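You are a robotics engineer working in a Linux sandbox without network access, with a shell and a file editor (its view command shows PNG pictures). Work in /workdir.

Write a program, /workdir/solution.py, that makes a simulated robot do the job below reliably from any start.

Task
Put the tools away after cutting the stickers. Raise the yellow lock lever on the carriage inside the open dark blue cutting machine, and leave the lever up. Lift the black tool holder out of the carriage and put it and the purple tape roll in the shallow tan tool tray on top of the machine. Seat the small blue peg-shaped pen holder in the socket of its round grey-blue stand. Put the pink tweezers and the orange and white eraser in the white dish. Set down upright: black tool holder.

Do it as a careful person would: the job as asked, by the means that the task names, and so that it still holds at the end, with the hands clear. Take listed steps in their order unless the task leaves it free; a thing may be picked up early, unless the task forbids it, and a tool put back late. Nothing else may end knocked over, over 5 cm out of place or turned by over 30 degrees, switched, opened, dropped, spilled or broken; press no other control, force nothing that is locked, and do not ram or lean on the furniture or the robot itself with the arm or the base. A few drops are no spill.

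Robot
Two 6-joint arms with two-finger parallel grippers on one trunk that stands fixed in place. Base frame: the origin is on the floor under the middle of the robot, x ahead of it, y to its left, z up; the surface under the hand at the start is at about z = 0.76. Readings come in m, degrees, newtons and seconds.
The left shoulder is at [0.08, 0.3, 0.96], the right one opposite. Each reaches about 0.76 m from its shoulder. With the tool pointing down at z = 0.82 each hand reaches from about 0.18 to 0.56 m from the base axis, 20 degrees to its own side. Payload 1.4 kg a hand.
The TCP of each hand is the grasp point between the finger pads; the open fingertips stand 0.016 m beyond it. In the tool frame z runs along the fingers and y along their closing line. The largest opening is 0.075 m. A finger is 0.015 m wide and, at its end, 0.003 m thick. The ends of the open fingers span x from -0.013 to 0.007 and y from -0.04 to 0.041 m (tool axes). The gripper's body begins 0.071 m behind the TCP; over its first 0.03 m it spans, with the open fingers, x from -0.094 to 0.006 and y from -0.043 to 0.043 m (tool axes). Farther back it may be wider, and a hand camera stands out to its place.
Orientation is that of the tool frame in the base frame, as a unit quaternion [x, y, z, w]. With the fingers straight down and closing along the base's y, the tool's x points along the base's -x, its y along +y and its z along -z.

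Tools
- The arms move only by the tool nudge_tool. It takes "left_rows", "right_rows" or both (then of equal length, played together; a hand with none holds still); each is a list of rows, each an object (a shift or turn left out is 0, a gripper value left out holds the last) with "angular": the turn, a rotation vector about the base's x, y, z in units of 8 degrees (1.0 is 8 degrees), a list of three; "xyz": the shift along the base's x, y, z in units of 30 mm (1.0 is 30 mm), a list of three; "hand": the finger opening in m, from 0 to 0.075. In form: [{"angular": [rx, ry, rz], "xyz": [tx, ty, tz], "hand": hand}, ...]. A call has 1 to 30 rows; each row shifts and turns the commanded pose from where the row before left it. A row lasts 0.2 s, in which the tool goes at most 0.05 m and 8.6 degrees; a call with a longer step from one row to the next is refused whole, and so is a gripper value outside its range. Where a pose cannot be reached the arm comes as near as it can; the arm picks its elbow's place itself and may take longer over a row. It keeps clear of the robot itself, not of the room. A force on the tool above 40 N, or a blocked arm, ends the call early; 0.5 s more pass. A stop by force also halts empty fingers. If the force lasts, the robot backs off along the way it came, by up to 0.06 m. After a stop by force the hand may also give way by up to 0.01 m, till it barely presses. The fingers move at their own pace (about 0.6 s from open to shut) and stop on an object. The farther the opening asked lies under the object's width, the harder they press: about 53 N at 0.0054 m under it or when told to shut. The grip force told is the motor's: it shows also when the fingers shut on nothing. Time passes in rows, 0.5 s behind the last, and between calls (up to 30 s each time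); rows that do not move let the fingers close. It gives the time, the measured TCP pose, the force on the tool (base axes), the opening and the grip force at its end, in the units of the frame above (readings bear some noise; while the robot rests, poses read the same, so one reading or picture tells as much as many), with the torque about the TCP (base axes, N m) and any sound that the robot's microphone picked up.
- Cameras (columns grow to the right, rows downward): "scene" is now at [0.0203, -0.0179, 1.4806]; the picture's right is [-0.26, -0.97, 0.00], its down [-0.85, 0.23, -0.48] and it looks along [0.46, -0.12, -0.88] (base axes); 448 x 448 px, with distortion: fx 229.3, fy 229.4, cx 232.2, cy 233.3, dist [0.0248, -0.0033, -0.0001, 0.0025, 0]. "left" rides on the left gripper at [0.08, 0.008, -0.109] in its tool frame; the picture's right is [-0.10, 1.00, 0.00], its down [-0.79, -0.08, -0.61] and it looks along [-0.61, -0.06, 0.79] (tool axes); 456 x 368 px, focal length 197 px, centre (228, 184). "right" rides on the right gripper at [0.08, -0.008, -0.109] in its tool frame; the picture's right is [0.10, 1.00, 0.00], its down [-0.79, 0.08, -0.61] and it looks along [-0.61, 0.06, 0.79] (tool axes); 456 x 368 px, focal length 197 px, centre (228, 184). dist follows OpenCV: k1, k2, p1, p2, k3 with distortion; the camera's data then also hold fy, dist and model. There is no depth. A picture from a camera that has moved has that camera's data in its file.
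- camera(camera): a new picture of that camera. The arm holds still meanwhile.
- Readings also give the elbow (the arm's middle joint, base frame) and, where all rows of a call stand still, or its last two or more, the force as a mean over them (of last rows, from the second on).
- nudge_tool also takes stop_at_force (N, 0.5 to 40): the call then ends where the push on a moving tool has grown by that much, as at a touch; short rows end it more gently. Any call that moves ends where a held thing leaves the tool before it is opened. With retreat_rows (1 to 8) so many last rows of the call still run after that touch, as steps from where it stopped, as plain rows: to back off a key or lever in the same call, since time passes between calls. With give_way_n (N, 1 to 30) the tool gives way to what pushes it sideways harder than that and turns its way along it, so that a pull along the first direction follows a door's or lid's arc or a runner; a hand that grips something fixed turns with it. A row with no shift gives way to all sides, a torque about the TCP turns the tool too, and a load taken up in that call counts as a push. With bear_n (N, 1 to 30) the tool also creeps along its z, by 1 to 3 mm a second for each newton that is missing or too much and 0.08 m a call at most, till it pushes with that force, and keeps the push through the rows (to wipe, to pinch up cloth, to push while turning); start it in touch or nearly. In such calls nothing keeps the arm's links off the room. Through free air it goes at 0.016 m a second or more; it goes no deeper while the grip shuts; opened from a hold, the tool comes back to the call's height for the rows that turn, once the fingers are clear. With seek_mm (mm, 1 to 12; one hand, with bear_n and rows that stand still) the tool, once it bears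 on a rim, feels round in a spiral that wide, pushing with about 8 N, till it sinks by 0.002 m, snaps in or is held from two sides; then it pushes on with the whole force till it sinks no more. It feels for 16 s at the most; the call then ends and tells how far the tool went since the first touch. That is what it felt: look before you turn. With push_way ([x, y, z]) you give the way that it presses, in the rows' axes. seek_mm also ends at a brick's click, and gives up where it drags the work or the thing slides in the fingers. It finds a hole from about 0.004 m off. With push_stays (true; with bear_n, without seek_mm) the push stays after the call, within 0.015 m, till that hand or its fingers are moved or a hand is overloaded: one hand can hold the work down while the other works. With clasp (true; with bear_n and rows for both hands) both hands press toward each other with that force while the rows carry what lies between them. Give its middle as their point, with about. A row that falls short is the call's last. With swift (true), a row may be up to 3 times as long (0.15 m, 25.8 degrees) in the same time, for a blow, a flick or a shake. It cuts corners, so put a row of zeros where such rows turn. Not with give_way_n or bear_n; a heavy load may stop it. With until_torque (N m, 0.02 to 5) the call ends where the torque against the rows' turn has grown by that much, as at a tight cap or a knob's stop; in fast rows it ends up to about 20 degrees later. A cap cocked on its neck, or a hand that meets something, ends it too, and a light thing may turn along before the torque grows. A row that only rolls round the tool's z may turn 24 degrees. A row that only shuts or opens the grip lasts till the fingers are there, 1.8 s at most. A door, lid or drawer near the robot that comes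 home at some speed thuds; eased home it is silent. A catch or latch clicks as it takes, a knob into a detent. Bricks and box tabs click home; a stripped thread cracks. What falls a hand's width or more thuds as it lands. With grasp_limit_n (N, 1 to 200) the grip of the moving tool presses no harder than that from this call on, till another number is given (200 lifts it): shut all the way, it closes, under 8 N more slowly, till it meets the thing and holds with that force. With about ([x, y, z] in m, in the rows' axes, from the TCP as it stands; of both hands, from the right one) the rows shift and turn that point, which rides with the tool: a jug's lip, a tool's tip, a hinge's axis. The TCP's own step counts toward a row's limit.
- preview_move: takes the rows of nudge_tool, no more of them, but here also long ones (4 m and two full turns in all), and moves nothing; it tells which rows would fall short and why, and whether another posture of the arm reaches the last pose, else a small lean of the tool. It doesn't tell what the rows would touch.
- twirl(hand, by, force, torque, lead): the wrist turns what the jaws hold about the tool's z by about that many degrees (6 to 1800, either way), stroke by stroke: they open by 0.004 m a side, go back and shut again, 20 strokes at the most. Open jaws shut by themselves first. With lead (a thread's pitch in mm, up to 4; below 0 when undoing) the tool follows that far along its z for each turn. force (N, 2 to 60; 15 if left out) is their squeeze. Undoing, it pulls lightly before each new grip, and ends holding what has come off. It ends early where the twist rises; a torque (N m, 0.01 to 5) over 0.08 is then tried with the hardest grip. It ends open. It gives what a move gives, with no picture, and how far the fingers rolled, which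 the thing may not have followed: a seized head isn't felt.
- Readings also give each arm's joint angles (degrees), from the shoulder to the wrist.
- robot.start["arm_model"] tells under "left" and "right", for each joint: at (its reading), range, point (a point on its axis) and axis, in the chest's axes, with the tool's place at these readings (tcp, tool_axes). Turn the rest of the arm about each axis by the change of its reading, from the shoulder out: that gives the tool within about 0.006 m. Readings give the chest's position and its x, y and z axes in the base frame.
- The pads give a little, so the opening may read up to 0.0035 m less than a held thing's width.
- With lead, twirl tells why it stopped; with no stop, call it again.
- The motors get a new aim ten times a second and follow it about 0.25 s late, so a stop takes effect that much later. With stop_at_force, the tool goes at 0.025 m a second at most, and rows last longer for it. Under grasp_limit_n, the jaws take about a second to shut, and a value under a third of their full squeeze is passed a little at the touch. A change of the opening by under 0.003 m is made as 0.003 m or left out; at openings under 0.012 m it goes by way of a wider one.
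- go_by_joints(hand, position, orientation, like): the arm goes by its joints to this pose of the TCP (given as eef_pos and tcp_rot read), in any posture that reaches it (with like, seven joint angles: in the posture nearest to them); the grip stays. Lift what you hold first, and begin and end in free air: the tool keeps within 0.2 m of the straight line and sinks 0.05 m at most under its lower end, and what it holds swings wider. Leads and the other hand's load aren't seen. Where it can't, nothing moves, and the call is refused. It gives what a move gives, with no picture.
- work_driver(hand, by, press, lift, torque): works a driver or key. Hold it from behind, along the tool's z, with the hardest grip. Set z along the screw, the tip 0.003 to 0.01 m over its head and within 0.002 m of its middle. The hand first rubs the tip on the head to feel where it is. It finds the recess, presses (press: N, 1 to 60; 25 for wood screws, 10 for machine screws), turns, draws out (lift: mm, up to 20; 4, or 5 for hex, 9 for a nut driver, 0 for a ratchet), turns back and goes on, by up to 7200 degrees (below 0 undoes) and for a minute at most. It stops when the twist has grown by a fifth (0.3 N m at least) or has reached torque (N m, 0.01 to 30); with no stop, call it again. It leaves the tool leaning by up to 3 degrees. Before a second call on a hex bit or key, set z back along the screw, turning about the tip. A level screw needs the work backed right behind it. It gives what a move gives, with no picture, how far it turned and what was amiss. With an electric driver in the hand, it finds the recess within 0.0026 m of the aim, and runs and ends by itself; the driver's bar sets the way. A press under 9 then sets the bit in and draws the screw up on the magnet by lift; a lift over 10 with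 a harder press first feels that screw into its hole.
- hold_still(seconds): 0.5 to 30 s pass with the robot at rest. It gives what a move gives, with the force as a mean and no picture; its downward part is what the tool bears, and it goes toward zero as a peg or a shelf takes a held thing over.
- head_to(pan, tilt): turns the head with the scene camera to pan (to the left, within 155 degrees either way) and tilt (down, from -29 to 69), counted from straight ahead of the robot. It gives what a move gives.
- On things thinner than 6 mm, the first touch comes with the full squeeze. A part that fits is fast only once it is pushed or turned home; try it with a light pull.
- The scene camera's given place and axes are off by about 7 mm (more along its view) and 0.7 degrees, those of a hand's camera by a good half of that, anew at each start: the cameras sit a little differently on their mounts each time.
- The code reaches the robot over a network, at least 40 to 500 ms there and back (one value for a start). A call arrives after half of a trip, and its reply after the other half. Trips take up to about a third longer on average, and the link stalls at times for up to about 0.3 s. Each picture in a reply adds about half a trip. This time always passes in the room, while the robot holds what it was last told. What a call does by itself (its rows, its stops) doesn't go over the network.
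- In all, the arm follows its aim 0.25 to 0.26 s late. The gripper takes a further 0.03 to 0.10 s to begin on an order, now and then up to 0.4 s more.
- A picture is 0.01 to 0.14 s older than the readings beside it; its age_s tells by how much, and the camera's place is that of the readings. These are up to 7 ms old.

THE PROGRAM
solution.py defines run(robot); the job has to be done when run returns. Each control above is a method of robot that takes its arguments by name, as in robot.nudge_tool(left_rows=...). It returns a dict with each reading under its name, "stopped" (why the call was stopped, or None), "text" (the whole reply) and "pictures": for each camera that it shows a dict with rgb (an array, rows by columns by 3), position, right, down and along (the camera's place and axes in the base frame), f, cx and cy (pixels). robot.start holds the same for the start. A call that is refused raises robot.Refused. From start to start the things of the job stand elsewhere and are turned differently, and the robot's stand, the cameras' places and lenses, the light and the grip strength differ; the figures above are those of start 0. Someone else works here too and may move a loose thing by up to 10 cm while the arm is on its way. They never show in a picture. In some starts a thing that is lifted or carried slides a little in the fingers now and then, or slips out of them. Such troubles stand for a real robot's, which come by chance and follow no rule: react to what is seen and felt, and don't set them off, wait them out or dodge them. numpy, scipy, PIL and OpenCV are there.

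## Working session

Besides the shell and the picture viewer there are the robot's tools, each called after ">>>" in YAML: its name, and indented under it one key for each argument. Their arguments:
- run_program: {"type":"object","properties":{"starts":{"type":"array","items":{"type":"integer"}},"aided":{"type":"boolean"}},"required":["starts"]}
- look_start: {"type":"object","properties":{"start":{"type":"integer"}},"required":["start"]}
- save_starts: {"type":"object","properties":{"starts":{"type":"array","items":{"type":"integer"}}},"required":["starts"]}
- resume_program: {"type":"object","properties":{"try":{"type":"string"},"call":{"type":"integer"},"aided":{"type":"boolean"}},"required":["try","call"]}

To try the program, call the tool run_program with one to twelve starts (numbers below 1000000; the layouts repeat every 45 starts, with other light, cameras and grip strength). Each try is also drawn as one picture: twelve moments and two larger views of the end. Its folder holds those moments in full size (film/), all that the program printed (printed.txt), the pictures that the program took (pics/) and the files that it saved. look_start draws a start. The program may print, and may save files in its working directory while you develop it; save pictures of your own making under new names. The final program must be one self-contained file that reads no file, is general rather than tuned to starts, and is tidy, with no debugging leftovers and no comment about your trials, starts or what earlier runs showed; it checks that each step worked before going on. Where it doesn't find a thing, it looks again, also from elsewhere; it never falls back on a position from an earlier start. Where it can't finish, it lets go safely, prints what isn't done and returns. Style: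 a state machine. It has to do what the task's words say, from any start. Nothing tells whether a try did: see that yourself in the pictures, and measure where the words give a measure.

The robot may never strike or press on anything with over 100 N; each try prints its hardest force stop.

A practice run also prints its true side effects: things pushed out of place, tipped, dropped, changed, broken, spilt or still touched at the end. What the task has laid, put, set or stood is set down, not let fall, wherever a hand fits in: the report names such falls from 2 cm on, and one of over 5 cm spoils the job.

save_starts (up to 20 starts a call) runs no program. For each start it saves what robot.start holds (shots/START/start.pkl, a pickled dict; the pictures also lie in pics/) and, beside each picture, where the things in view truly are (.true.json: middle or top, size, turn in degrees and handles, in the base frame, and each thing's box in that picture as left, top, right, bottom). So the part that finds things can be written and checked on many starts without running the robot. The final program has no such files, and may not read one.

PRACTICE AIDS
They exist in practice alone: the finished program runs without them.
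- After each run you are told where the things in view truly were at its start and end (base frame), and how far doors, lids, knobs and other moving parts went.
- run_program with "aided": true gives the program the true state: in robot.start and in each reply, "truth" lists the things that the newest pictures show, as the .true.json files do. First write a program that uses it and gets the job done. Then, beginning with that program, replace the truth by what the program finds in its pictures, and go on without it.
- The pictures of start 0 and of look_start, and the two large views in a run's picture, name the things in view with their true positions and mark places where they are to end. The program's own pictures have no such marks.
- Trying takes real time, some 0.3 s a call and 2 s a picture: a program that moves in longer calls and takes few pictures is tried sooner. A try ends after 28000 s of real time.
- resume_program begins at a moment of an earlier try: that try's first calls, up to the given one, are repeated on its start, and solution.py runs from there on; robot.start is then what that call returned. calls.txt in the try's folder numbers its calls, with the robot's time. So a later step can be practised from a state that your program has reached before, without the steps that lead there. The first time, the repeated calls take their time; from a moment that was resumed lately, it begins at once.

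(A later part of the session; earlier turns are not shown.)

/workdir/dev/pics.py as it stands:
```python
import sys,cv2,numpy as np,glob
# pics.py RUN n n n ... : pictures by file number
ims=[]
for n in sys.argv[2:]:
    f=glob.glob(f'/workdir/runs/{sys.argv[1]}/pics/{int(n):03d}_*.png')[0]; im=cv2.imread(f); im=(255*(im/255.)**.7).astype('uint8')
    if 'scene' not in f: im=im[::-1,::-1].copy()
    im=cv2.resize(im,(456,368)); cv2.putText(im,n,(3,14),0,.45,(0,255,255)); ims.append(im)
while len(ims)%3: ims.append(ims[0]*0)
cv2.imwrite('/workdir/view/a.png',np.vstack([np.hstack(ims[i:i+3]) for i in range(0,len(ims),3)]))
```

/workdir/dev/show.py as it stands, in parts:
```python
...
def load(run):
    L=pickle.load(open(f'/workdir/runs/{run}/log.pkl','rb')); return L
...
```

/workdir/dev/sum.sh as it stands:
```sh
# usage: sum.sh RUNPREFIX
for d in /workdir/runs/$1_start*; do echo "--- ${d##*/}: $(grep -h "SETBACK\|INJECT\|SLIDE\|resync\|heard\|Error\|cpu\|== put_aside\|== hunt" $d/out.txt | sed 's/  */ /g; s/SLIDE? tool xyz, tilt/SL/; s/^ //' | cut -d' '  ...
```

>>> run_program:
  starts: [79,124,169,86,87,88,89,90]
  aided: true

```text
start 79: the program ran to its end; ended at 564 s after 254 calls; force stops 0; side effects: none; picture: runs/038_start79/film.png
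truly, at the start (base frame, m): washi tape middle [0.397, 0.551, 0.767], turned 11.0 degrees; plotter tool tray top [0.603, 0.25, 0.886], turned -90.0 degrees; contour holder middle [0.529, 0.16, 0.829], turned -90.0 degrees; pen holder middle [0.308, 0.48, 0.785], turned 101.0 degrees; holder stand top [0.29, 0.25, 0.764], turned -90.0 degrees; sorting dish middle [0.307, -0.137, 0.781], turned -165.0 degrees; eraser middle [0.232, -0.255, 0.766], turned -31.0 degrees; notebook cover middle [0.562, -0.308, 0.772], turned to -0.0 degrees (shut 0.0, open 180.0); flowered notebook middle [0.562, -0.308, 0.765], turned -104.0 degrees; small parcel middle [0.52, -0.57, 0.78], turned -85.0 degrees; data lead connector middle [0.507, 0.714, 0.764], turned 117.0 degrees; home key middle [0.571, -0.032, 0.91], slid to -0.0 (shut 0.0, open 0.002); data lead middle [0.585, 0.619, 0.763]; holder stand middle [0.29, 0.25, 0.775], turned -90.0 degrees; plotter control panel middle [0.603, 0.024, 0.911], turned to 12.0 degrees (shut 12.0, open 62.0); brayer middle [0.793, -0.416, 0.773], turned -86.0 degrees
truly, at the end (base frame, m): washi tape middle [0.601, 0.279, 0.893], turned 52.0 degrees; plotter tool tray top [0.603, 0.25, 0.886], turned -90.0 degrees; contour holder middle [0.603, 0.179, 0.911], turned -137.0 degrees; pen holder middle [0.29, 0.249, 0.789], turned 61.0 degrees; holder stand top [0.29, 0.249, 0.764], turned -90.0 degrees; craft tweezers middle [0.315, -0.113, 0.793], turned 52.0 degrees; sorting dish middle [0.307, -0.138, 0.781], turned -164.0 degrees; eraser middle [0.316, -0.144, 0.777], turned 55.0 degrees; small parcel middle [0.52, -0.57, 0.78], turned -85.0 degrees
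truly, parts that move: notebook cover turns from 0 (shut) to 180 (open) degrees: -0 at the start, -0 to -0 on the way, -0 at the end; home key slides from 0 (shut) to 2 (open) mm: -0 at the start, -0 to -0 on the way, -0 at the end; plotter control panel turns from 12 (shut) to 62 (open) degrees: 12 at the start, 12 to 12 on the way, 12 at the end; plotter carriage slides from -52 (shut) to 252 (open) mm: 90 at the start, 90 to 91 on the way, 90.8 at the end; plotter front cover turns from 0 (shut) to 120 (open) degrees: 119.6 at the start, 119.6 to 119.6 on the way, 119.6 at the end; power key slides from 0 (shut) to 2 (open) mm: -0 at the start, -0 to -0 on the way, -0 at the end; feed key slides from 0 (shut) to 2 (open) mm: -0 at the start, -0 to -0 on the way, -0 at the end; start key slides from 0 (shut) to 2 (open) mm: -0 at the start, -0 to -0 on the way, -0 at the end

start 124: the program ran to its end; ended at 693 s after 282 calls; force stops 0; side effects: none; picture: runs/038_start124/film.png
truly, at the start (base frame, m): washi tape middle [0.397, 0.551, 0.767], turned 11.0 degrees; plotter tool tray top [0.603, 0.25, 0.886], turned -90.0 degrees; contour holder middle [0.529, 0.16, 0.829], turned -90.0 degrees; pen holder middle [0.308, 0.48, 0.785], turned 101.0 degrees; holder stand top [0.29, 0.25, 0.764], turned -90.0 degrees; sorting dish middle [0.307, -0.137, 0.781], turned -165.0 degrees; eraser middle [0.232, -0.255, 0.766], turned -31.0 degrees; notebook cover middle [0.562, -0.308, 0.772], turned to -0.0 degrees (shut 0.0, open 180.0); flowered notebook middle [0.562, -0.308, 0.765], turned -104.0 degrees; data lead connector middle [0.507, 0.714, 0.764], turned 117.0 degrees; home key middle [0.571, -0.032, 0.91], slid to -0.0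 (shut 0.0, open 0.002); small parcel middle [0.52, -0.57, 0.78], turned -85.0 degrees; data lead middle [0.585, 0.619, 0.763]; holder stand middle [0.29, 0.25, 0.775], turned -90.0 degrees; plotter control panel middle [0.603, 0.024, 0.911], turned to 12.0 degrees (shut 12.0, open 62.0); data lead connector middle [0.585, 0.708, 0.764], turned 134.0 degrees
truly, at the end (base frame, m): washi tape middle [0.6, 0.278, 0.893], turned 42.0 degrees; plotter tool tray top [0.603, 0.25, 0.886], turned -90.0 degrees; contour holder middle [0.602, 0.181, 0.911], turned -140.0 degrees; pen holder middle [0.288, 0.248, 0.789], turned 71.0 degrees; holder stand top [0.289, 0.248, 0.764], turned -89.0 degrees; craft tweezers middle [0.3, -0.108, 0.794], turned 136.0 degrees; sorting dish middle [0.307, -0.137, 0.781], turned -166.0 degrees; eraser middle [0.3, -0.14, 0.776], turned -39.0 degrees; small parcel middle [0.52, -0.57, 0.78], turned -85.0 degrees
truly, parts that move: notebook cover turns from 0 (shut) to 180 (open) degrees: -0 at the start, -0 to -0 on the way, -0 at the end; home key slides from 0 (shut) to 2 (open) mm: -0 at the start, -0 to -0 on the way, -0 at the end; plotter control panel turns from 12 (shut) to 62 (open) degrees: 12 at the start, 12 to 12 on the way, 12 at the end; plotter carriage slides from -52 (shut) to 252 (open) mm: 90 at the start, 90 to 90.5 on the way, 90.5 at the end; plotter front cover turns from 0 (shut) to 120 (open) degrees: 119.6 at the start, 119.6 to 119.6 on the way, 119.6 at the end; power key slides from 0 (shut) to 2 (open) mm: -0 at the start, -0 to -0 on the way, -0 at the end; feed key slides from 0 (shut) to 2 (open) mm: -0 at the start, -0 to -0 on the way, -0 at the end; start key slides from 0 (shut) to 2 (open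) mm: -0 at the start, -0 to -0 on the way, -0 at the end
Setback: the hand does not get down to the tweezers

start 169: the program ran to its end; ended at 713 s after 298 calls; force stops 0; side effects: none; picture: runs/038_start169/film.png
truly, at the start (base frame, m): washi tape middle [0.397, 0.551, 0.767], turned 11.0 degrees; plotter tool tray top [0.603, 0.25, 0.886], turned -90.0 degrees; contour holder middle [0.529, 0.16, 0.829], turned -90.0 degrees; pen holder middle [0.308, 0.48, 0.785], turned 101.0 degrees; holder stand top [0.29, 0.25, 0.764], turned -90.0 degrees; sorting dish middle [0.307, -0.137, 0.781], turned -165.0 degrees; eraser middle [0.232, -0.255, 0.766], turned -31.0 degrees; notebook cover middle [0.562, -0.308, 0.772], turned to -0.0 degrees (shut 0.0, open 180.0); flowered notebook middle [0.562, -0.308, 0.765], turned -104.0 degrees; small parcel middle [0.52, -0.57, 0.78], turned -85.0 degrees; data lead connector middle [0.507, 0.714, 0.764], turned 117.0 degrees; home key middle [0.571, -0.032, 0.91], slid to -0.0 (shut 0.0, open 0.002); data lead middle [0.585, 0.619, 0.763]; holder stand middle [0.29, 0.25, 0.775], turned -90.0 degrees; data lead connector middle [0.585, 0.708, 0.764], turned 134.0 degrees; plotter control panel middle [0.603, 0.024, 0.911], turned to 12.0 degrees (shut 12.0, open 62.0)
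truly, at the end (base frame, m): washi tape middle [0.602, 0.279, 0.893], turned 41.0 degrees; plotter tool tray top [0.603, 0.25, 0.886], turned -90.0 degrees; holder lock lever middle [0.538, 0.131, 0.84], turned to 75.0 degrees (shut 0.0, open 75.0); contour holder middle [0.603, 0.18, 0.911], turned -139.0 degrees; pen holder middle [0.29, 0.249, 0.789], turned 163.0 degrees; holder stand top [0.29, 0.25, 0.764], turned -90.0 degrees; craft tweezers middle [0.32, -0.113, 0.793], turned 39.0 degrees; sorting dish middle [0.307, -0.137, 0.781], turned -165.0 degrees; eraser middle [0.312, -0.143, 0.776], turned 46.0 degrees; small parcel middle [0.52, -0.57, 0.78], turned -85.0 degrees
truly, parts that move: notebook cover turns from 0 (shut) to 180 (open) degrees: -0 at the start, -0 to -0 on the way, -0 at the end; home key slides from 0 (shut) to 2 (open) mm: -0 at the start, -0 to -0 on the way, -0 at the end; plotter control panel turns from 12 (shut) to 62 (open) degrees: 12 at the start, 12 to 12 on the way, 12 at the end; plotter carriage slides from -52 (shut) to 252 (open) mm: 90 at the start, 90 to 90.8 on the way, 90.8 at the end; plotter front cover turns from 0 (shut) to 120 (open) degrees: 119.6 at the start, 119.6 to 119.6 on the way, 119.6 at the end; power key slides from 0 (shut) to 2 (open) mm: -0 at the start, -0 to -0 on the way, -0 at the end; holder lock lever turns from 0 (shut) to 75 (open) degrees: 0 at the start, 0 to 75 on the way, 75 at the end; feed key slides from 0 (shut) to 2 (open) mm: -0 at the start, -0 to -0 on the way, -0 at the end
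Setback: someone has moved the pen holder

start 86: the program ran to its end; ended at 497 s after 242 calls; force stops 0; side effects: none; picture: runs/038_start86/film.png
truly, at the start (base frame, m): washi tape middle [0.513, 0.392, 0.767], turned -64.0 degrees; plotter tool tray top [0.753, 0.1, 0.886], turned -90.0 degrees; holder lock lever middle [0.678, -0.004, 0.84], turned to 0.0 degrees (shut 0.0, open 75.0); contour holder middle [0.679, 0.01, 0.829], turned -90.0 degrees; pen holder middle [0.37, 0.276, 0.785], turned 83.0 degrees; holder stand top [0.44, 0.1, 0.764], turned -90.0 degrees; craft tweezers middle [0.414, -0.051, 0.761], turned -17.0 degrees; sorting dish middle [0.514, -0.404, 0.781], turned -90.0 degrees; eraser middle [0.395, -0.312, 0.766], turned -56.0 degrees; tweezer leg middle [0.406, -0.049, 0.765], turned to -0.0 degrees (shut 0.0, open 3.0); plotter front cover middle [0.546, 0.0, 0.783], turned to 119.6 degrees (shut 0.0, open 120.0); data lead connector middle [0.657, 0.564, 0.764], turned 117.0 degrees; start key middle [0.721, -0.14, 0.91], slid to -0.0 (shut 0.0, open 0.002); notebook cover middle [0.712, -0.458, 0.772], turned to -0.0 degrees (shut 0.0, open 180.0); feed key middle [0.721, -0.098, 0.91], slid to -0.0 (shut 0.0, open 0.002); plotter control panel middle [0.753, -0.126, 0.911], turned to 12.0 degrees (shut 12.0, open 62.0)
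truly, at the end (base frame, m): washi tape middle [0.751, 0.071, 0.893], turned -54.0 degrees; plotter tool tray top [0.753, 0.1, 0.886], turned -90.0 degrees; holder lock lever middle [0.688, -0.073, 0.84], turned to 75.0 degrees (shut 0.0, open 75.0); contour holder middle [0.751, 0.169, 0.911], turned -66.0 degrees; pen holder middle [0.441, 0.1, 0.789], turned 82.0 degrees; holder stand top [0.44, 0.1, 0.764], turned -89.0 degrees; craft tweezers middle [0.511, -0.436, 0.795], turned 45.0 degrees; sorting dish middle [0.514, -0.404, 0.781], turned -90.0 degrees; eraser middle [0.509, -0.396, 0.776], turned 28.0 degrees; tweezer leg middle [0.504, -0.438, 0.8], turned to -0.0 degrees (shut 0.0, open 3.0)
truly, parts that move: holder lock lever turns from 0 (shut) to 75 (open) degrees: 0 at the start, 0 to 75 on the way, 75 at the end; tweezer leg turns from 0 (shut) to 3 (open) degrees: -0 at the start, -0 to -0 on the way, -0 at the end; plotter front cover turns from 0 (shut) to 120 (open) degrees: 119.6 at the start, 119.6 to 119.6 on the way, 119.6 at the end; start key slides from 0 (shut) to 2 (open) mm: -0 at the start, -0 to -0 on the way, -0 at the end; notebook cover turns from 0 (shut) to 180 (open) degrees: -0 at the start, -0 to -0 on the way, -0 at the end; feed key slides from 0 (shut) to 2 (open) mm: -0 at the start, -0 to -0 on the way, -0 at the end; plotter control panel turns from 12 (shut) to 62 (open) degrees: 12 at the start, 12 to 12 on the way, 12 at the end; home key slides from 0 (shut) to 2 (open) mm: -0 at the start, -0 to -0 on the way, -0 at the end
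Setback: the lock lever can't be seen

start 87: the program ran to its end; ended at 452 s after 191 calls; force stops 0; side effects: none; picture: runs/038_start87/film.png
truly, at the start (base frame, m): washi tape middle [0.456, 0.449, 0.767], turned -86.0 degrees; plotter tool tray top [0.703, 0.15, 0.886], turned -90.0 degrees; holder lock lever middle [0.628, 0.046, 0.84], turned to 0.0 degrees (shut 0.0, open 75.0); contour holder middle [0.629, 0.06, 0.829], turned -90.0 degrees; pen holder middle [0.327, 0.165, 0.785], turned 124.0 degrees; holder stand top [0.39, 0.15, 0.764], turned -90.0 degrees; craft tweezers middle [0.337, -0.141, 0.761], turned -112.0 degrees; sorting dish middle [0.493, -0.308, 0.781], turned 103.0 degrees; eraser middle [0.309, -0.308, 0.766], turned 147.0 degrees; tweezer leg middle [0.34, -0.134, 0.765], turned to -0.0 degrees (shut 0.0, open 3.0); notebook cover middle [0.662, -0.408, 0.772], turned to -0.0 degrees (shut 0.0, open 180.0); flowered notebook middle [0.662, -0.408, 0.765], turned -104.0 degrees; data lead connector middle [0.607, 0.614, 0.764], turned 117.0 degrees; start key middle [0.671, -0.09, 0.91], slid to -0.0 (shut 0.0, open 0.002); feed key middle [0.671, -0.048, 0.91], slid to -0.0 (shut 0.0, open 0.002); plotter front cover middle [0.496, 0.05, 0.783], turned to 119.6 degrees (shut 0.0, open 120.0)
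truly, at the end (base frame, m): washi tape middle [0.703, 0.12, 0.893], turned -74.0 degrees; plotter tool tray top [0.703, 0.15, 0.886], turned -90.0 degrees; holder lock lever middle [0.638, 0.032, 0.84], turned to 74.4 degrees (shut 0.0, open 75.0); contour holder middle [0.702, 0.221, 0.911], turned -91.0 degrees; pen holder middle [0.393, 0.151, 0.789], turned 134.0 degrees; holder stand top [0.392, 0.151, 0.764], turned -89.0 degrees; craft tweezers middle [0.465, -0.303, 0.794], turned -156.0 degrees; sorting dish middle [0.493, -0.308, 0.781], turned 104.0 degrees; eraser middle [0.503, -0.316, 0.778], turned -140.0 degrees; tweezer leg middle [0.473, -0.3, 0.795], turned to -0.0 degrees (shut 0.0, open 3.0)
truly, parts that move: holder lock lever turns from 0 (shut) to 75 (open) degrees: 0 at the start, 0 to 74.4 on the way, 74.4 at the end; tweezer leg turns from 0 (shut) to 3 (open) degrees: -0 at the start, -0 to 0.4 on the way, -0 at the end; notebook cover turns from 0 (shut) to 180 (open) degrees: -0 at the start, -0 to -0 on the way, -0 at the end; start key slides from 0 (shut) to 2 (open) mm: -0 at the start, -0 to -0 on the way, -0 at the end; feed key slides from 0 (shut) to 2 (open) mm: -0 at the start, -0 to -0 on the way, -0 at the end; plotter front cover turns from 0 (shut) to 120 (open) degrees: 119.6 at the start, 119.6 to 119.6 on the way, 119.6 at the end; plotter control panel turns from 12 (shut) to 62 (open) degrees: 12 at the start, 12 to 12 on the way, 12 at the end; home key slides from 0 (shut) to 2 (open) mm: -0 at the start, -0 to -0 on the way, -0 at the end

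start 88: the program ran to its end; ended at 434 s after 203 calls; force stops 0; side effects: none; picture: runs/038_start88/film.png
truly, at the start (base frame, m): washi tape middle [0.45, 0.359, 0.767], turned 122.0 degrees; plotter tool tray top [0.653, 0.1, 0.886], turned -90.0 degrees; holder lock lever middle [0.578, -0.004, 0.84], turned to 0.0 degrees (shut 0.0, open 75.0); contour holder middle [0.579, 0.01, 0.829], turned -90.0 degrees; pen holder middle [0.263, 0.225, 0.785], turned -81.0 degrees; holder stand top [0.34, 0.1, 0.764], turned -90.0 degrees; sorting dish middle [0.385, -0.464, 0.781], turned 127.0 degrees; eraser middle [0.322, -0.258, 0.766], turned -116.0 degrees; holder stand middle [0.34, 0.1, 0.775], turned -90.0 degrees; start key middle [0.621, -0.14, 0.91], slid to -0.0 (shut 0.0, open 0.002); notebook cover middle [0.612, -0.458, 0.772], turned to -0.0 degrees (shut 0.0, open 180.0); flowered notebook middle [0.612, -0.458, 0.765], turned -104.0 degrees; feed key middle [0.621, -0.098, 0.91], slid to -0.0 (shut 0.0, open 0.002); plotter control panel middle [0.653, -0.126, 0.911], turned to 12.0 degrees (shut 12.0, open 62.0); data lead middle [0.635, 0.469, 0.763]; plotter front cover middle [0.446, 0.0, 0.783], turned to 119.6 degrees (shut 0.0, open 120.0)
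truly, at the end (base frame, m): washi tape middle [0.652, 0.073, 0.893], turned 120.0 degrees; plotter tool tray top [0.653, 0.1, 0.886], turned -90.0 degrees; holder lock lever middle [0.588, -0.018, 0.84], turned to 75.0 degrees (shut 0.0, open 75.0); contour holder middle [0.651, 0.169, 0.911], turned -128.0 degrees; pen holder middle [0.34, 0.101, 0.789], turned -31.0 degrees; holder stand top [0.34, 0.101, 0.764], turned -89.0 degrees; craft tweezers middle [0.357, -0.466, 0.793], turned -143.0 degrees; sorting dish middle [0.384, -0.464, 0.781], turned 129.0 degrees; eraser middle [0.392, -0.475, 0.778], turned -140.0 degrees; tweezer leg middle [0.364, -0.461, 0.795], turned to -0.0 degrees (shut 0.0, open 3.0); data lead connector middle [0.557, 0.564, 0.764], turned 117.0 degrees
truly, parts that move: holder lock lever turns from 0 (shut) to 75 (open) degrees: 0 at the start, 0 to 75 on the way, 75 at the end; start key slides from 0 (shut) to 2 (open) mm: -0 at the start, -0 to -0 on the way, -0 at the end; notebook cover turns from 0 (shut) to 180 (open) degrees: -0 at the start, -0 to -0 on the way, -0 at the end; feed key slides from 0 (shut) to 2 (open) mm: -0 at the start, -0 to -0 on the way, -0 at the end; plotter control panel turns from 12 (shut) to 62 (open) degrees: 12 at the start, 12 to 12 on the way, 12 at the end; plotter front cover turns from 0 (shut) to 120 (open) degrees: 119.6 at the start, 119.6 to 119.6 on the way, 119.6 at the end; tweezer leg turns from 0 (shut) to 3 (open) degrees: -0 at the start, -0 to 0.2 on the way, -0 at the end; plotter carriage slides from -52 (shut) to 252 (open) mm: 90 at the start, 90 to 90.3 on the way, 90.3 at the end
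Setback: someone has moved the tape roll

start 89: the program ran to its end; ended at 394 s after 206 calls; force stops 0; side effects: none; picture: runs/038_start89/film.png
truly, at the start (base frame, m): washi tape middle [0.339, 0.294, 0.767], turned -125.0 degrees; plotter tool tray top [0.703, 0.15, 0.886], turned -90.0 degrees; holder lock lever middle [0.628, 0.046, 0.84], turned to 0.0 degrees (shut 0.0, open 75.0); contour holder middle [0.629, 0.06, 0.829], turned -90.0 degrees; pen holder middle [0.39, 0.379, 0.785], turned -170.0 degrees; holder stand top [0.39, 0.15, 0.764], turned -90.0 degrees; craft tweezers middle [0.294, -0.074, 0.761], turned -51.0 degrees; sorting dish middle [0.455, -0.311, 0.781], turned 22.0 degrees; eraser middle [0.319, -0.39, 0.766], turned -165.0 degrees; holder stand middle [0.39, 0.15, 0.775], turned -90.0 degrees; tweezer leg middle [0.289, -0.068, 0.765], turned to -0.0 degrees (shut 0.0, open 3.0); plotter front cover middle [0.496, 0.05, 0.783], turned to 119.6 degrees (shut 0.0, open 120.0); notebook cover middle [0.662, -0.408, 0.772], turned to -0.0 degrees (shut 0.0, open 180.0); flowered notebook middle [0.662, -0.408, 0.765], turned -104.0 degrees; home key middle [0.671, -0.132, 0.91], slid to -0.0 (shut 0.0, open 0.002); start key middle [0.671, -0.09, 0.91], slid to -0.0 (shut 0.0, open 0.002)
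truly, at the end (base frame, m): washi tape middle [0.704, 0.12, 0.893], turned -96.0 degrees; plotter tool tray top [0.703, 0.15, 0.886], turned -90.0 degrees; holder lock lever middle [0.638, 0.03, 0.84], turned to 75.0 degrees (shut 0.0, open 75.0); contour holder middle [0.702, 0.221, 0.911], turned -90.0 degrees; pen holder middle [0.391, 0.15, 0.789], turned -160.0 degrees; holder stand top [0.39, 0.15, 0.764], turned -89.0 degrees; craft tweezers middle [0.463, -0.278, 0.792], turned 50.0 degrees; sorting dish middle [0.454, -0.309, 0.781], turned 18.0 degrees; eraser middle [0.462, -0.318, 0.777], turned -137.0 degrees; tweezer leg middle [0.457, -0.284, 0.793], turned to -0.0 degrees (shut 0.0, open 3.0)
truly, parts that move: holder lock lever turns from 0 (shut) to 75 (open) degrees: 0 at the start, 0 to 75 on the way, 75 at the end; tweezer leg turns from 0 (shut) to 3 (open) degrees: -0 at the start, -0 to 0.4 on the way, -0 at the end; plotter front cover turns from 0 (shut) to 120 (open) degrees: 119.6 at the start, 119.6 to 119.6 on the way, 119.6 at the end; notebook cover turns from 0 (shut) to 180 (open) degrees: -0 at the start, -0 to -0 on the way, -0 at the end; home key slides from 0 (shut) to 2 (open) mm: -0 at the start, -0 to -0 on the way, -0 at the end; start key slides from 0 (shut) to 2 (open) mm: -0 at the start, -0 to -0 on the way, -0 at the end; feed key slides from 0 (shut) to 2 (open) mm: -0 at the start, -0 to -0 on the way, -0 at the end; plotter control panel turns from 12 (shut) to 62 (open) degrees: 12 at the start, 12 to 12 on the way, 12 at the end

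start 90: the program ran to its end; ended at 404 s after 207 calls; force stops 0; side effects: none; picture: runs/038_start90/film.png
truly, at the start (base frame, m): washi tape middle [0.39, 0.284, 0.767], turned 60.0 degrees; plotter tool tray top [0.653, 0.0, 0.886], turned -90.0 degrees; contour holder middle [0.579, -0.09, 0.829], turned -90.0 degrees; pen holder middle [0.341, 0.179, 0.785], turned 179.0 degrees; holder stand top [0.34, 0.0, 0.764], turned -90.0 degrees; craft tweezers middle [0.389, -0.368, 0.761], turned 179.0 degrees; sorting dish middle [0.422, -0.491, 0.781], turned 41.0 degrees; eraser middle [0.253, -0.424, 0.766], turned -42.0 degrees; tweezer leg middle [0.397, -0.368, 0.765], turned to -0.0 degrees (shut 0.0, open 3.0); plotter front cover middle [0.446, -0.1, 0.783], turned to 119.6 degrees (shut 0.0, open 120.0); data lead connector middle [0.557, 0.464, 0.764], turned 117.0 degrees; plotter control panel middle [0.653, -0.226, 0.911], turned to 12.0 degrees (shut 12.0, open 62.0); data lead middle [0.635, 0.369, 0.763]; paper offcut middle [0.654, 0.35, 0.761], its own corners [[0.658, 0.379, 0.76], [0.627, 0.341, 0.76], [0.65, 0.322, 0.76], [0.682, 0.36, 0.76]], 100% lying open; plotter carriage middle [0.601, -0.091, 0.837], slid to 0.09 (shut -0.052, open 0.252); craft plotter middle [0.611, -0.1, 0.829], turned -90.0 degrees
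truly, at the end (base frame, m): washi tape middle [0.651, 0.03, 0.893], turned 81.0 degrees; plotter tool tray top [0.653, 0.0, 0.886], turned -90.0 degrees; holder lock lever middle [0.588, -0.118, 0.84], turned to 74.5 degrees (shut 0.0, open 75.0); contour holder middle [0.654, -0.072, 0.911], turned -51.0 degrees; pen holder middle [0.343, -0.001, 0.789], turned -171.0 degrees; holder stand top [0.342, -0.001, 0.764], turned -89.0 degrees; craft tweezers middle [0.394, -0.496, 0.793], turned -143.0 degrees; sorting dish middle [0.422, -0.491, 0.781], turned 41.0 degrees; eraser middle [0.43, -0.497, 0.777], turned 43.0 degrees; tweezer leg middle [0.4, -0.491, 0.795], turned to -0.0 degrees (shut 0.0, open 3.0)
truly, parts that move: tweezer leg turns from 0 (shut) to 3 (open) degrees: -0 at the start, -0 to -0 on the way, -0 at the end; plotter front cover turns from 0 (shut) to 120 (open) degrees: 119.6 at the start, 119.6 to 119.6 on the way, 119.6 at the end; plotter control panel turns from 12 (shut) to 62 (open) degrees: 12 at the start, 12 to 12 on the way, 12 at the end; plotter carriage slides from -52 (shut) to 252 (open) mm: 90 at the start, 90 to 90.3 on the way, 90.3 at the end; power key slides from 0 (shut) to 2 (open) mm: -0 at the start, -0 to -0 on the way, -0 at the end; notebook cover turns from 0 (shut) to 180 (open) degrees: -0 at the start, -0 to -0 on the way, -0 at the end; home key slides from 0 (shut) to 2 (open) mm: -0 at the start, -0 to -0 on the way, -0 at the end; start key slides from 0 (shut) to 2 (open) mm: -0 at the start, -0 to -0 on the way, -0 at the end
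```

```bash
cd /workdir; bash dev/sum.sh 038; awk '$1<=75' runs/038_start86/out.txt | grep -v "saw " | cut -c1-120 | head -60; python - <<'EOF'
import pickle
L=pickle.load(open('/workdir/runs/038_start86/log.pkl','rb'))
for i,(n,kw,o) in enumerate(L[:70]):
    for t in o.get('truth',[]) or []:
        if t['name']=='holder lock lever' and i>8: print(i,o['t'],t['pivot'],t['now'],o['left_eef_pos'],o['left_ft_force'])
EOF
```

```text
--- 038_start124: 34 heard : click;163 == hunt tweezers;176 resync [-0.2 2.4 3.7 -6.1 -0.1 -0.3];178 resync [ 0.1 2.7 3.8 -6.4 0.1 0.1];180 resync [ -1. 9.4 6.8 -16.1 0.2 -1.4];182 resync [-0.5 3.8 2. -5.5 -0.2 -0.3];183 resync [-0.2 3.1 1.8 -4.9 0. -0.1];184 resync [-0.2 3.1 1.9 -4.9 0. -0.1];185 resync [-0.2 3.1 1.9 -4.9 0. -0.1];186 resync [-0.2 3.2 1.9 -4.9 -0.2 -0.2];187 resync [-0.3 3.2 1.8 -4.9 -0.2 -0.2];187 SETBACK the hand does not get down to the tweezers;202 resync [ 0.1 3.4 4.7 -8. -0.1 0.2];267 SL [ 6.5 2.1 1.2 -0.4] w 21.4;282 cpu 51;
--- 038_start169: 36 heard : click;124 SETBACK someone has moved the pen holder;181 == hunt tweezers;197 resync [ 0. 3.8 3.7 -7.3 0.4 -0.2];200 resync [ 0.4 8.9 4.3 -13.4 0.2 0.3];201 resync [ 0.4 8.5 4.1 -13. 0.1 0.2];202 resync [ 0.3 8.1 3.7 -12.2 0.2 0.2];203 resync [ 0.4 7.1 3.4 -11.4 0.2 0.3];204 resync [ 0.4 6.1 3. -9.7 0.1 0.1];205 resync [ 0.4 5.9 3.1 -9.6 0.2 0.2];206 resync [ 0.4 5.8 2.8 -9.1 0.2 0. ];224 resync [ 0.4 3.6 3.8 -7.1 0.3 0.3];239 resync [ 0. 2.4 0. -0.5 0.1 0.4];252 SL [-6.3 -0.6 4.6 0.1] w 9.3;298 cpu 67;
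--- 038_start79: 36 heard : click;162 == hunt tweezers;178 resync [-0. 4.2 4.3 -8.4 -0.1 -0.2];193 resync [-0.1 2.8 0.5 -2.1 0.2 -0.1];195 resync [ 0. 5.1 1.5 -4.9 -0.1 0.2];254 cpu 46;
--- 038_start86: 37 SETBACK the lock lever can't be seen;60 heard : click;242 cpu 29;
--- 038_start87: 26 heard : click;191 cpu 30;
--- 038_start88: 29 heard : click;68 SETBACK someone has moved the tape roll;162 SL [-13.3 0.6 4.9 -3.8] w 9.0;191 SL [ 7.2 -0.6 -4.5 -0.1] w 21.5;203 cpu 41;
--- 038_start89: 31 heard : click;206 cpu 30;
--- 038_start90: 32 heard : click;207 cpu 42;
  0    0 == prepare None
  8   25 == survey None
 10   26 == choose None
 10   26 == unlock lever
 10   26 poke left -15/61
 12   38   travelled -15/46 [-183.5   59.2 1000. ] [-0.2 -0.4  0.   1.1 -1.6  2.7]
 13   38   look left True 1.00 222 [-4.6  0.9  3.4 10.1  7.2  2.5]
 14   41   travelled -15/61 [-86.5  13.6 905.8] [ 0.2  0.5 -0.2 -0.7  0.2 -0.6]
 15   41   look left True 1.00 213 [ 0.1 -0.1 -0.1  0.1  1.6 -0.6]
 18   48   look left True 1.00 238 [-0.1 -0.  -0.1 -1.  -2.2 -0.2]
 18   48   carriage 0.73 33 0.2
 18   48 lever angle 0 [-0.  -0.   0.8]
 20   52   look left True 0.91 243 [ 0.  -0.  -0.1  0.1 -0.3 -0.3]
 20   52   carriage 0.69 24 0.0
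 25   57   look left True 0.90 230 [ 0.  -0.  -0.1 -0.1 -0.7 -0.1]
 25   57   carriage 0.62 23 -0.2
 37   80   look left True 0.90 243 [ 0.1  0.1 -0.1 -0.3 -0.1 -1.1]
 37   80   carriage 0.33 14 -0.2
 37   80 lever angle None [-0.  -0.1  0.8]
 37   80 SETBACK the lock lever can't be seen
 37   80 == recover lever
 37   80 == survey lever
 41   92 == choose lever
 41   92 == unlock lever
 41   92 poke left -20/64
 43  103   travelled -20/64 [-86.5 -43.1 905. ] [ 0.2  0.6 -0.1 -1.   1.1 -9.4]
 44  103   look left True 0.99 204 [ 0.1 -0.1  0.2  1.4  2.   0.4]
 47  106   look left True 0.89 215 [ 0.  -0.  -0.1 -1.1 -1.4 -0.3]
 47  106   carriage 0.62 28 -53.8
 47  106 lever angle 0 [-0.  -0.1  0.8]
 49  109   look left True 0.87 209 [-0.1  0.  -0.1 -0.1 -0.3 -0.2]
 49  109   carriage 0.68 23 -54.0
 54  115   look left True 0.86 177 [-0.   0.  -0.  -0.  -0.  -0.2]
 54  115   carriage 0.63 22 -53.7
 60  128   heard : click
 62  133   look left True 0.89 216 [ 0.1  0.1 -0.1 -0.5 -0.2 -1.4]
 62  133   carriage 0.66 29 -55.3
 62  133 lever angle 75 [-0.  -0.1  0.8]
 62  133 == choose lever
 62  133 == approach black tool holder
 62  133 plan left 9:-20/64
 62  133 == extract black tool holder
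 64  136   look left True 0.89 213 [ 0.  -0.   0.   0.2  0.   0.1]
 64  136   carriage 0.67 31 -55.5
 66  138   look left True 0.88 194 [-0.  -0.  -0.1 -0.2 -0.5  0.2]
 66  138   carriage 0.67 29 -55.4
 71  144   look left True 0.86 153 [-0.  -0.   0.   0.  -0.  -0.1]
 72  146   closing [-0.1 -0.1  0.1  0.2  0.2 -0.4]
 73  148   closed 16.6 [-0.1  0.1  0.1 -0.1  0.2 -1.4]
 74  151   lifted [ 0.3  0.3 -0.1 -0.5 -0.2 22.1]
 75  155 == carry black tool holder
9 25.9 [0.692, -0.004, 0.838] 0.0 [0.1828, 0.5634, 0.9986] [0.2, -2.2, -1.5]Traceback (most recent call last):
  File "<stdin>", line 5, in <module>
KeyError: 't'
```

```bash
cd /workdir; python - <<'EOF'
import pickle
L=pickle.load(open('/workdir/runs/038_start86/log.pkl','rb'))
for i,(n,kw,o) in enumerate(L[:38]):
    T=[(t['pivot'],t['now']) for t in o.get('truth',[]) or [] if t['name']=='holder lock lever']
    if i>17: print(i,n[:5],o.get('t'),T,o.get('left_eef_pos'),o.get('left_ft_force'),len(kw.get('left_rows',[])))
EOF
python dev/pics.py 038_start86 18 20 25 37
```

```text
18 camer None [([0.692, -0.004, 0.838], 0.0)] None None 0
19 nudge 51.8 [([0.692, -0.004, 0.838], 0.0)] [0.6507, 0.0096, 0.8541] [-6.6, 3.2, 1.0] 11
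20 camer None [([0.692, -0.004, 0.838], 0.0)] None None 0
21 nudge 53.4 [([0.692, -0.004, 0.838], 0.0)] [0.6513, 0.0092, 0.8553] [4.5, -2.8, -0.3] 2
22 nudge 54.5 [([0.692, -0.004, 0.838], 0.0)] [0.6499, 0.0103, 0.8521] [2.9, -1.9, 0.4] 2
23 nudge 55.6 [([0.692, -0.004, 0.838], 0.0)] [0.6501, 0.0104, 0.8523] [-2.1, 0.5, -1.8] 2
24 nudge 57.1 [([0.692, -0.004, 0.838], 0.0)] [0.6599, 0.0079, 0.8572] [-8.6, 4.7, 1.2] 4
25 camer None [([0.692, -0.004, 0.838], 0.0)] None None 0
26 nudge 58.8 [([0.692, -0.005, 0.838], 0.0)] [0.6599, 0.0078, 0.8573] [-8.7, 3.9, 2.6] 3
27 nudge 60.1 [([0.692, -0.005, 0.838], 0.1)] [0.6602, 0.0074, 0.8573] [-5.8, 1.8, 3.2] 3
28 nudge 61.5 [([0.692, -0.005, 0.838], 0.1)] [0.6602, 0.0069, 0.857] [-3.2, 1.4, 3.4] 3
29 nudge 62.8 [([0.692, -0.005, 0.838], 0.1)] [0.6602, 0.0066, 0.8568] [-6.0, 2.7, 3.7] 3
30 nudge 64.1 [([0.692, -0.005, 0.838], 0.1)] [0.6603, 0.0066, 0.8567] [-5.0, 0.5, 4.6] 3
31 nudge 65.4 [([0.692, -0.005, 0.838], 0.2)] [0.6602, 0.0065, 0.8565] [-7.1, 3.3, 3.5] 3
32 nudge 68.5 [([0.692, -0.034, 0.838], 0.2)] [0.6608, -0.0223, 0.8572] [-11.7, 5.0, 4.5] 12
33 nudge 70.4 [([0.692, -0.04, 0.838], 0.2)] [0.6613, -0.0277, 0.8574] [-13.6, 4.9, 5.8] 6
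34 nudge 72.7 [([0.692, -0.049, 0.838], 0.3)] [0.6624, -0.0359, 0.8574] [-13.0, 4.6, 6.0] 8
35 nudge 75.6 [([0.692, -0.058, 0.838], 0.3)] [0.6631, -0.0447, 0.8575] [-15.1, 4.6, 6.1] 11
36 nudge 79.8 [([0.692, -0.059, 0.838], 0.4)] [0.621, 0.0157, 0.8661] [4.5, -3.0, -1.6] 17
37 camer None [([0.692, -0.059, 0.838], 0.4)] None None 0Traceback (most recent call last):
  File "/workdir/dev/pics.py", line 5, in <module>
    f=glob.glob(f'/workdir/runs/{sys.argv[1]}/pics/{int(n):03d}_*.png')[0]; im=cv2.imread(f); im=(255*(im/255.)**.7).astype('uint8')
      ~~~~~~~~~~~~~~~~~~~~~~~~~~~~~~~~~~~~~~~~~~~~~~~~~~~~~~~~~~~~~~~~~^^^
IndexError: list index out of range
```

View /workdir/view/a.png

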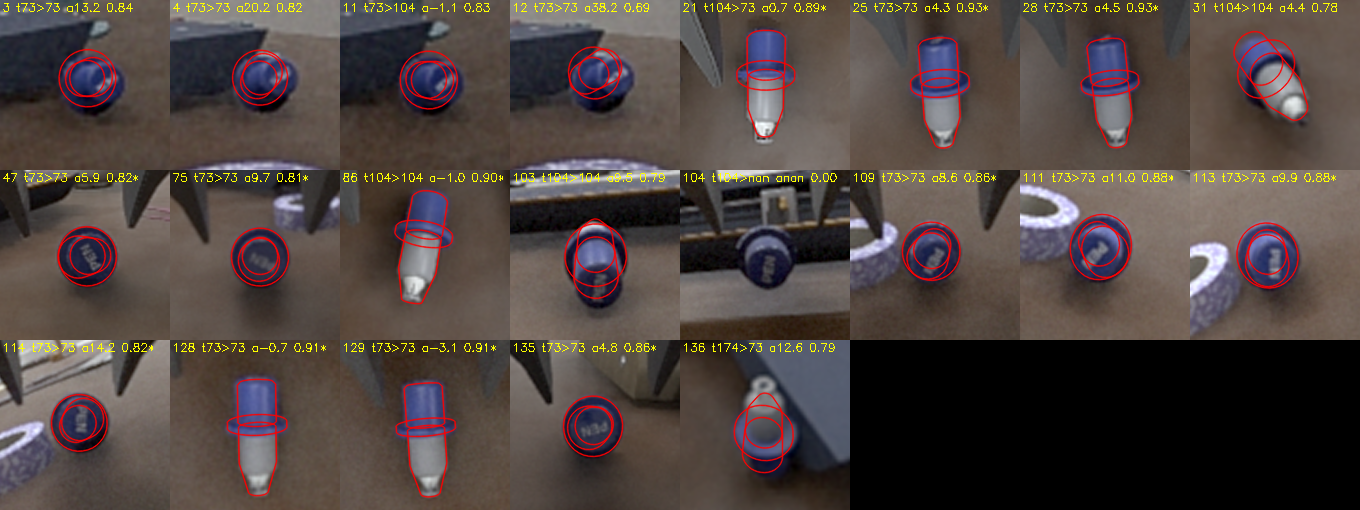

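```bash
cd /workdir && ls && wc -l src/*.py && cat dev/faults.json && grep -n "def unlock" -A75 src/p7*.py
```

```text
dev
pics
runs
shots
solution.py
src
src_bak1
src_bak2
src_bak3
src_bak4
src_bak5
src_bak6
src_bak7
src_bak8
src_bak9
start0
view
   114 src/p1_geometry.py
   245 src/p2_pictures.py
    98 src/p3_models.py
   292 src/p4_arm.py
   313 src/p5_things.py
   368 src/p6_planning.py
   637 src/p7_job.py
  2067 total
{"none":{}}
96:    def unlock(self):
97-        """Swings the lock lever round with the tips of the shut fingers, until it clicks into its open stop."""
98-        tries, before = self.tries[LEVER], min(self.lever, 45)
99-        stroke = lever_stroke(before - 22, LEVER_OPEN + 3 + 2 * min(tries, 3))
100-        rolls = (0,) if before < 30 else (0, -25, 25, -45, 45)
101-        arm, rotation = plan_poke(self.arms, stroke[[0, 6]], rolls, self.obstacles())
102-        trace("poke", arm.side, describe(frame(rotation)))  # dev
103-
104-        def tip_at(points):
105-            return frame(rotation, points + [0, self.carriage, 0] - rotation @ [0, 0, 0.016])
106-
107-        self.use(arm, SLEEVE)
108-        self.travel(tip_at(LEVER_VIEW + [-0.025, 0, 0.03]))
109-        arm.look()
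110-        arm.fingers(0, 20)
111-        arm.glide(tip_at(LEVER_VIEW))
112-        if abs(min(self.measure_lever(), 45) - before) > 10:
113-            raise Setback("the lock lever stands otherwise than thought")
114-        for point in (stroke[0] + [-0.01, 0.001, 0.0005], stroke[0]):
115-            arm.glide(tip_at(point), speed=0.025)
116-            self.find_carriage()
117-            arm.settle(tip_at(point))
118-        clicks = arm.clicks
119-        with suppress(Setback):
120-            for way in (stroke[1:6], *stroke[6:, None]):
121-                if arm.clicks == clicks:
122-                    arm.glide(*tip_at(way), speed=0.015, learn=False)
123-        arm.glide(moved(arm.pose, [-0.028, -0.005, 0.004]), tip_at(LEVER_VIEW), speed=0.04)
124-        if self.measure_lever() < 45 or arm.clicks == clicks and tries < 3:
125-            raise Setback("the lock lever is not yet at its stop")
126-        self.done.add(LEVER)
127-        return self.choose
128-
129-    def hunt(self):
130-        """Looks for a missing thing with the hands' cameras, first where it last was."""
131-        kind = CONTAINERS[self.chore] if self.chore in self.things else self.chore
132-        places = LOOKOUTS
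133-        if kind in self.last_places:
134-            last = self.last_places[kind]
135-            places = [last] + sorted(LOOKOUTS, key=lambda place: apart(place, last))
136-        for place in places:
137-            self.use(self.nearest_arm(place))
138-            for picture in self.views(place, 1):
139-                if kind in CHORES and self.is_placed(kind, picture):
140-                    self.done.add(kind)
141-                    return self.survey
142-                if self.notice(kind, picture):
143-                    return self.approach
144-        if kind is HOLDER:  # It may never have left the sleeve, where it hardly shows.
145-            self.things[HOLDER] = self.holder_in_sleeve()
146-        self.tries[self.chore] += 2
147-        raise Setback(f"the {kind.name} can't be found")
148-
149-    def approach(self):
150-        """Brings the open hand over the thing, following it if it has been moved."""
151-        kind = self.chore
152-        if kind not in self.things or CONTAINERS.get(kind, kind) not in self.things:
153-            return self.hunt
154-        planned = self.things[kind]
155-        self.plan = self.direct_plan()
156-        if not planned.in_sleeve:
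157-            self.use(self.plan.arm if self.plan else self.nearest_arm(planned.middle))
158-            self.find(kind, self.views(planned.middle, 2))
159-        for _ in range(4):
160-            if self.plan is None or self.has_moved(planned, 0.015) or not planned.upright:
161-                planned = self.things[kind]
162-                self.plan = self.best_plan()
163-            if kind in DRAG_SPOTS and planned.floor == TABLE and (not self.plan or len(self.failures[kind]) == 2):
164-                return self.drag
165-            if self.plan is None:
166-                raise Setback(f"there is no way to take the {kind.name}")
167-            trace("plan", self.plan.arm.side, "%.0f:" % self.plan.cost + describe(self.grasp_pose()))  # dev
168-            self.use(self.plan.arm, planned.middle)
169-            if planned.in_sleeve:
170-                return self.extract
171-            self.travel(raised(self.arm, self.grasp_pose(), 0.06))
```

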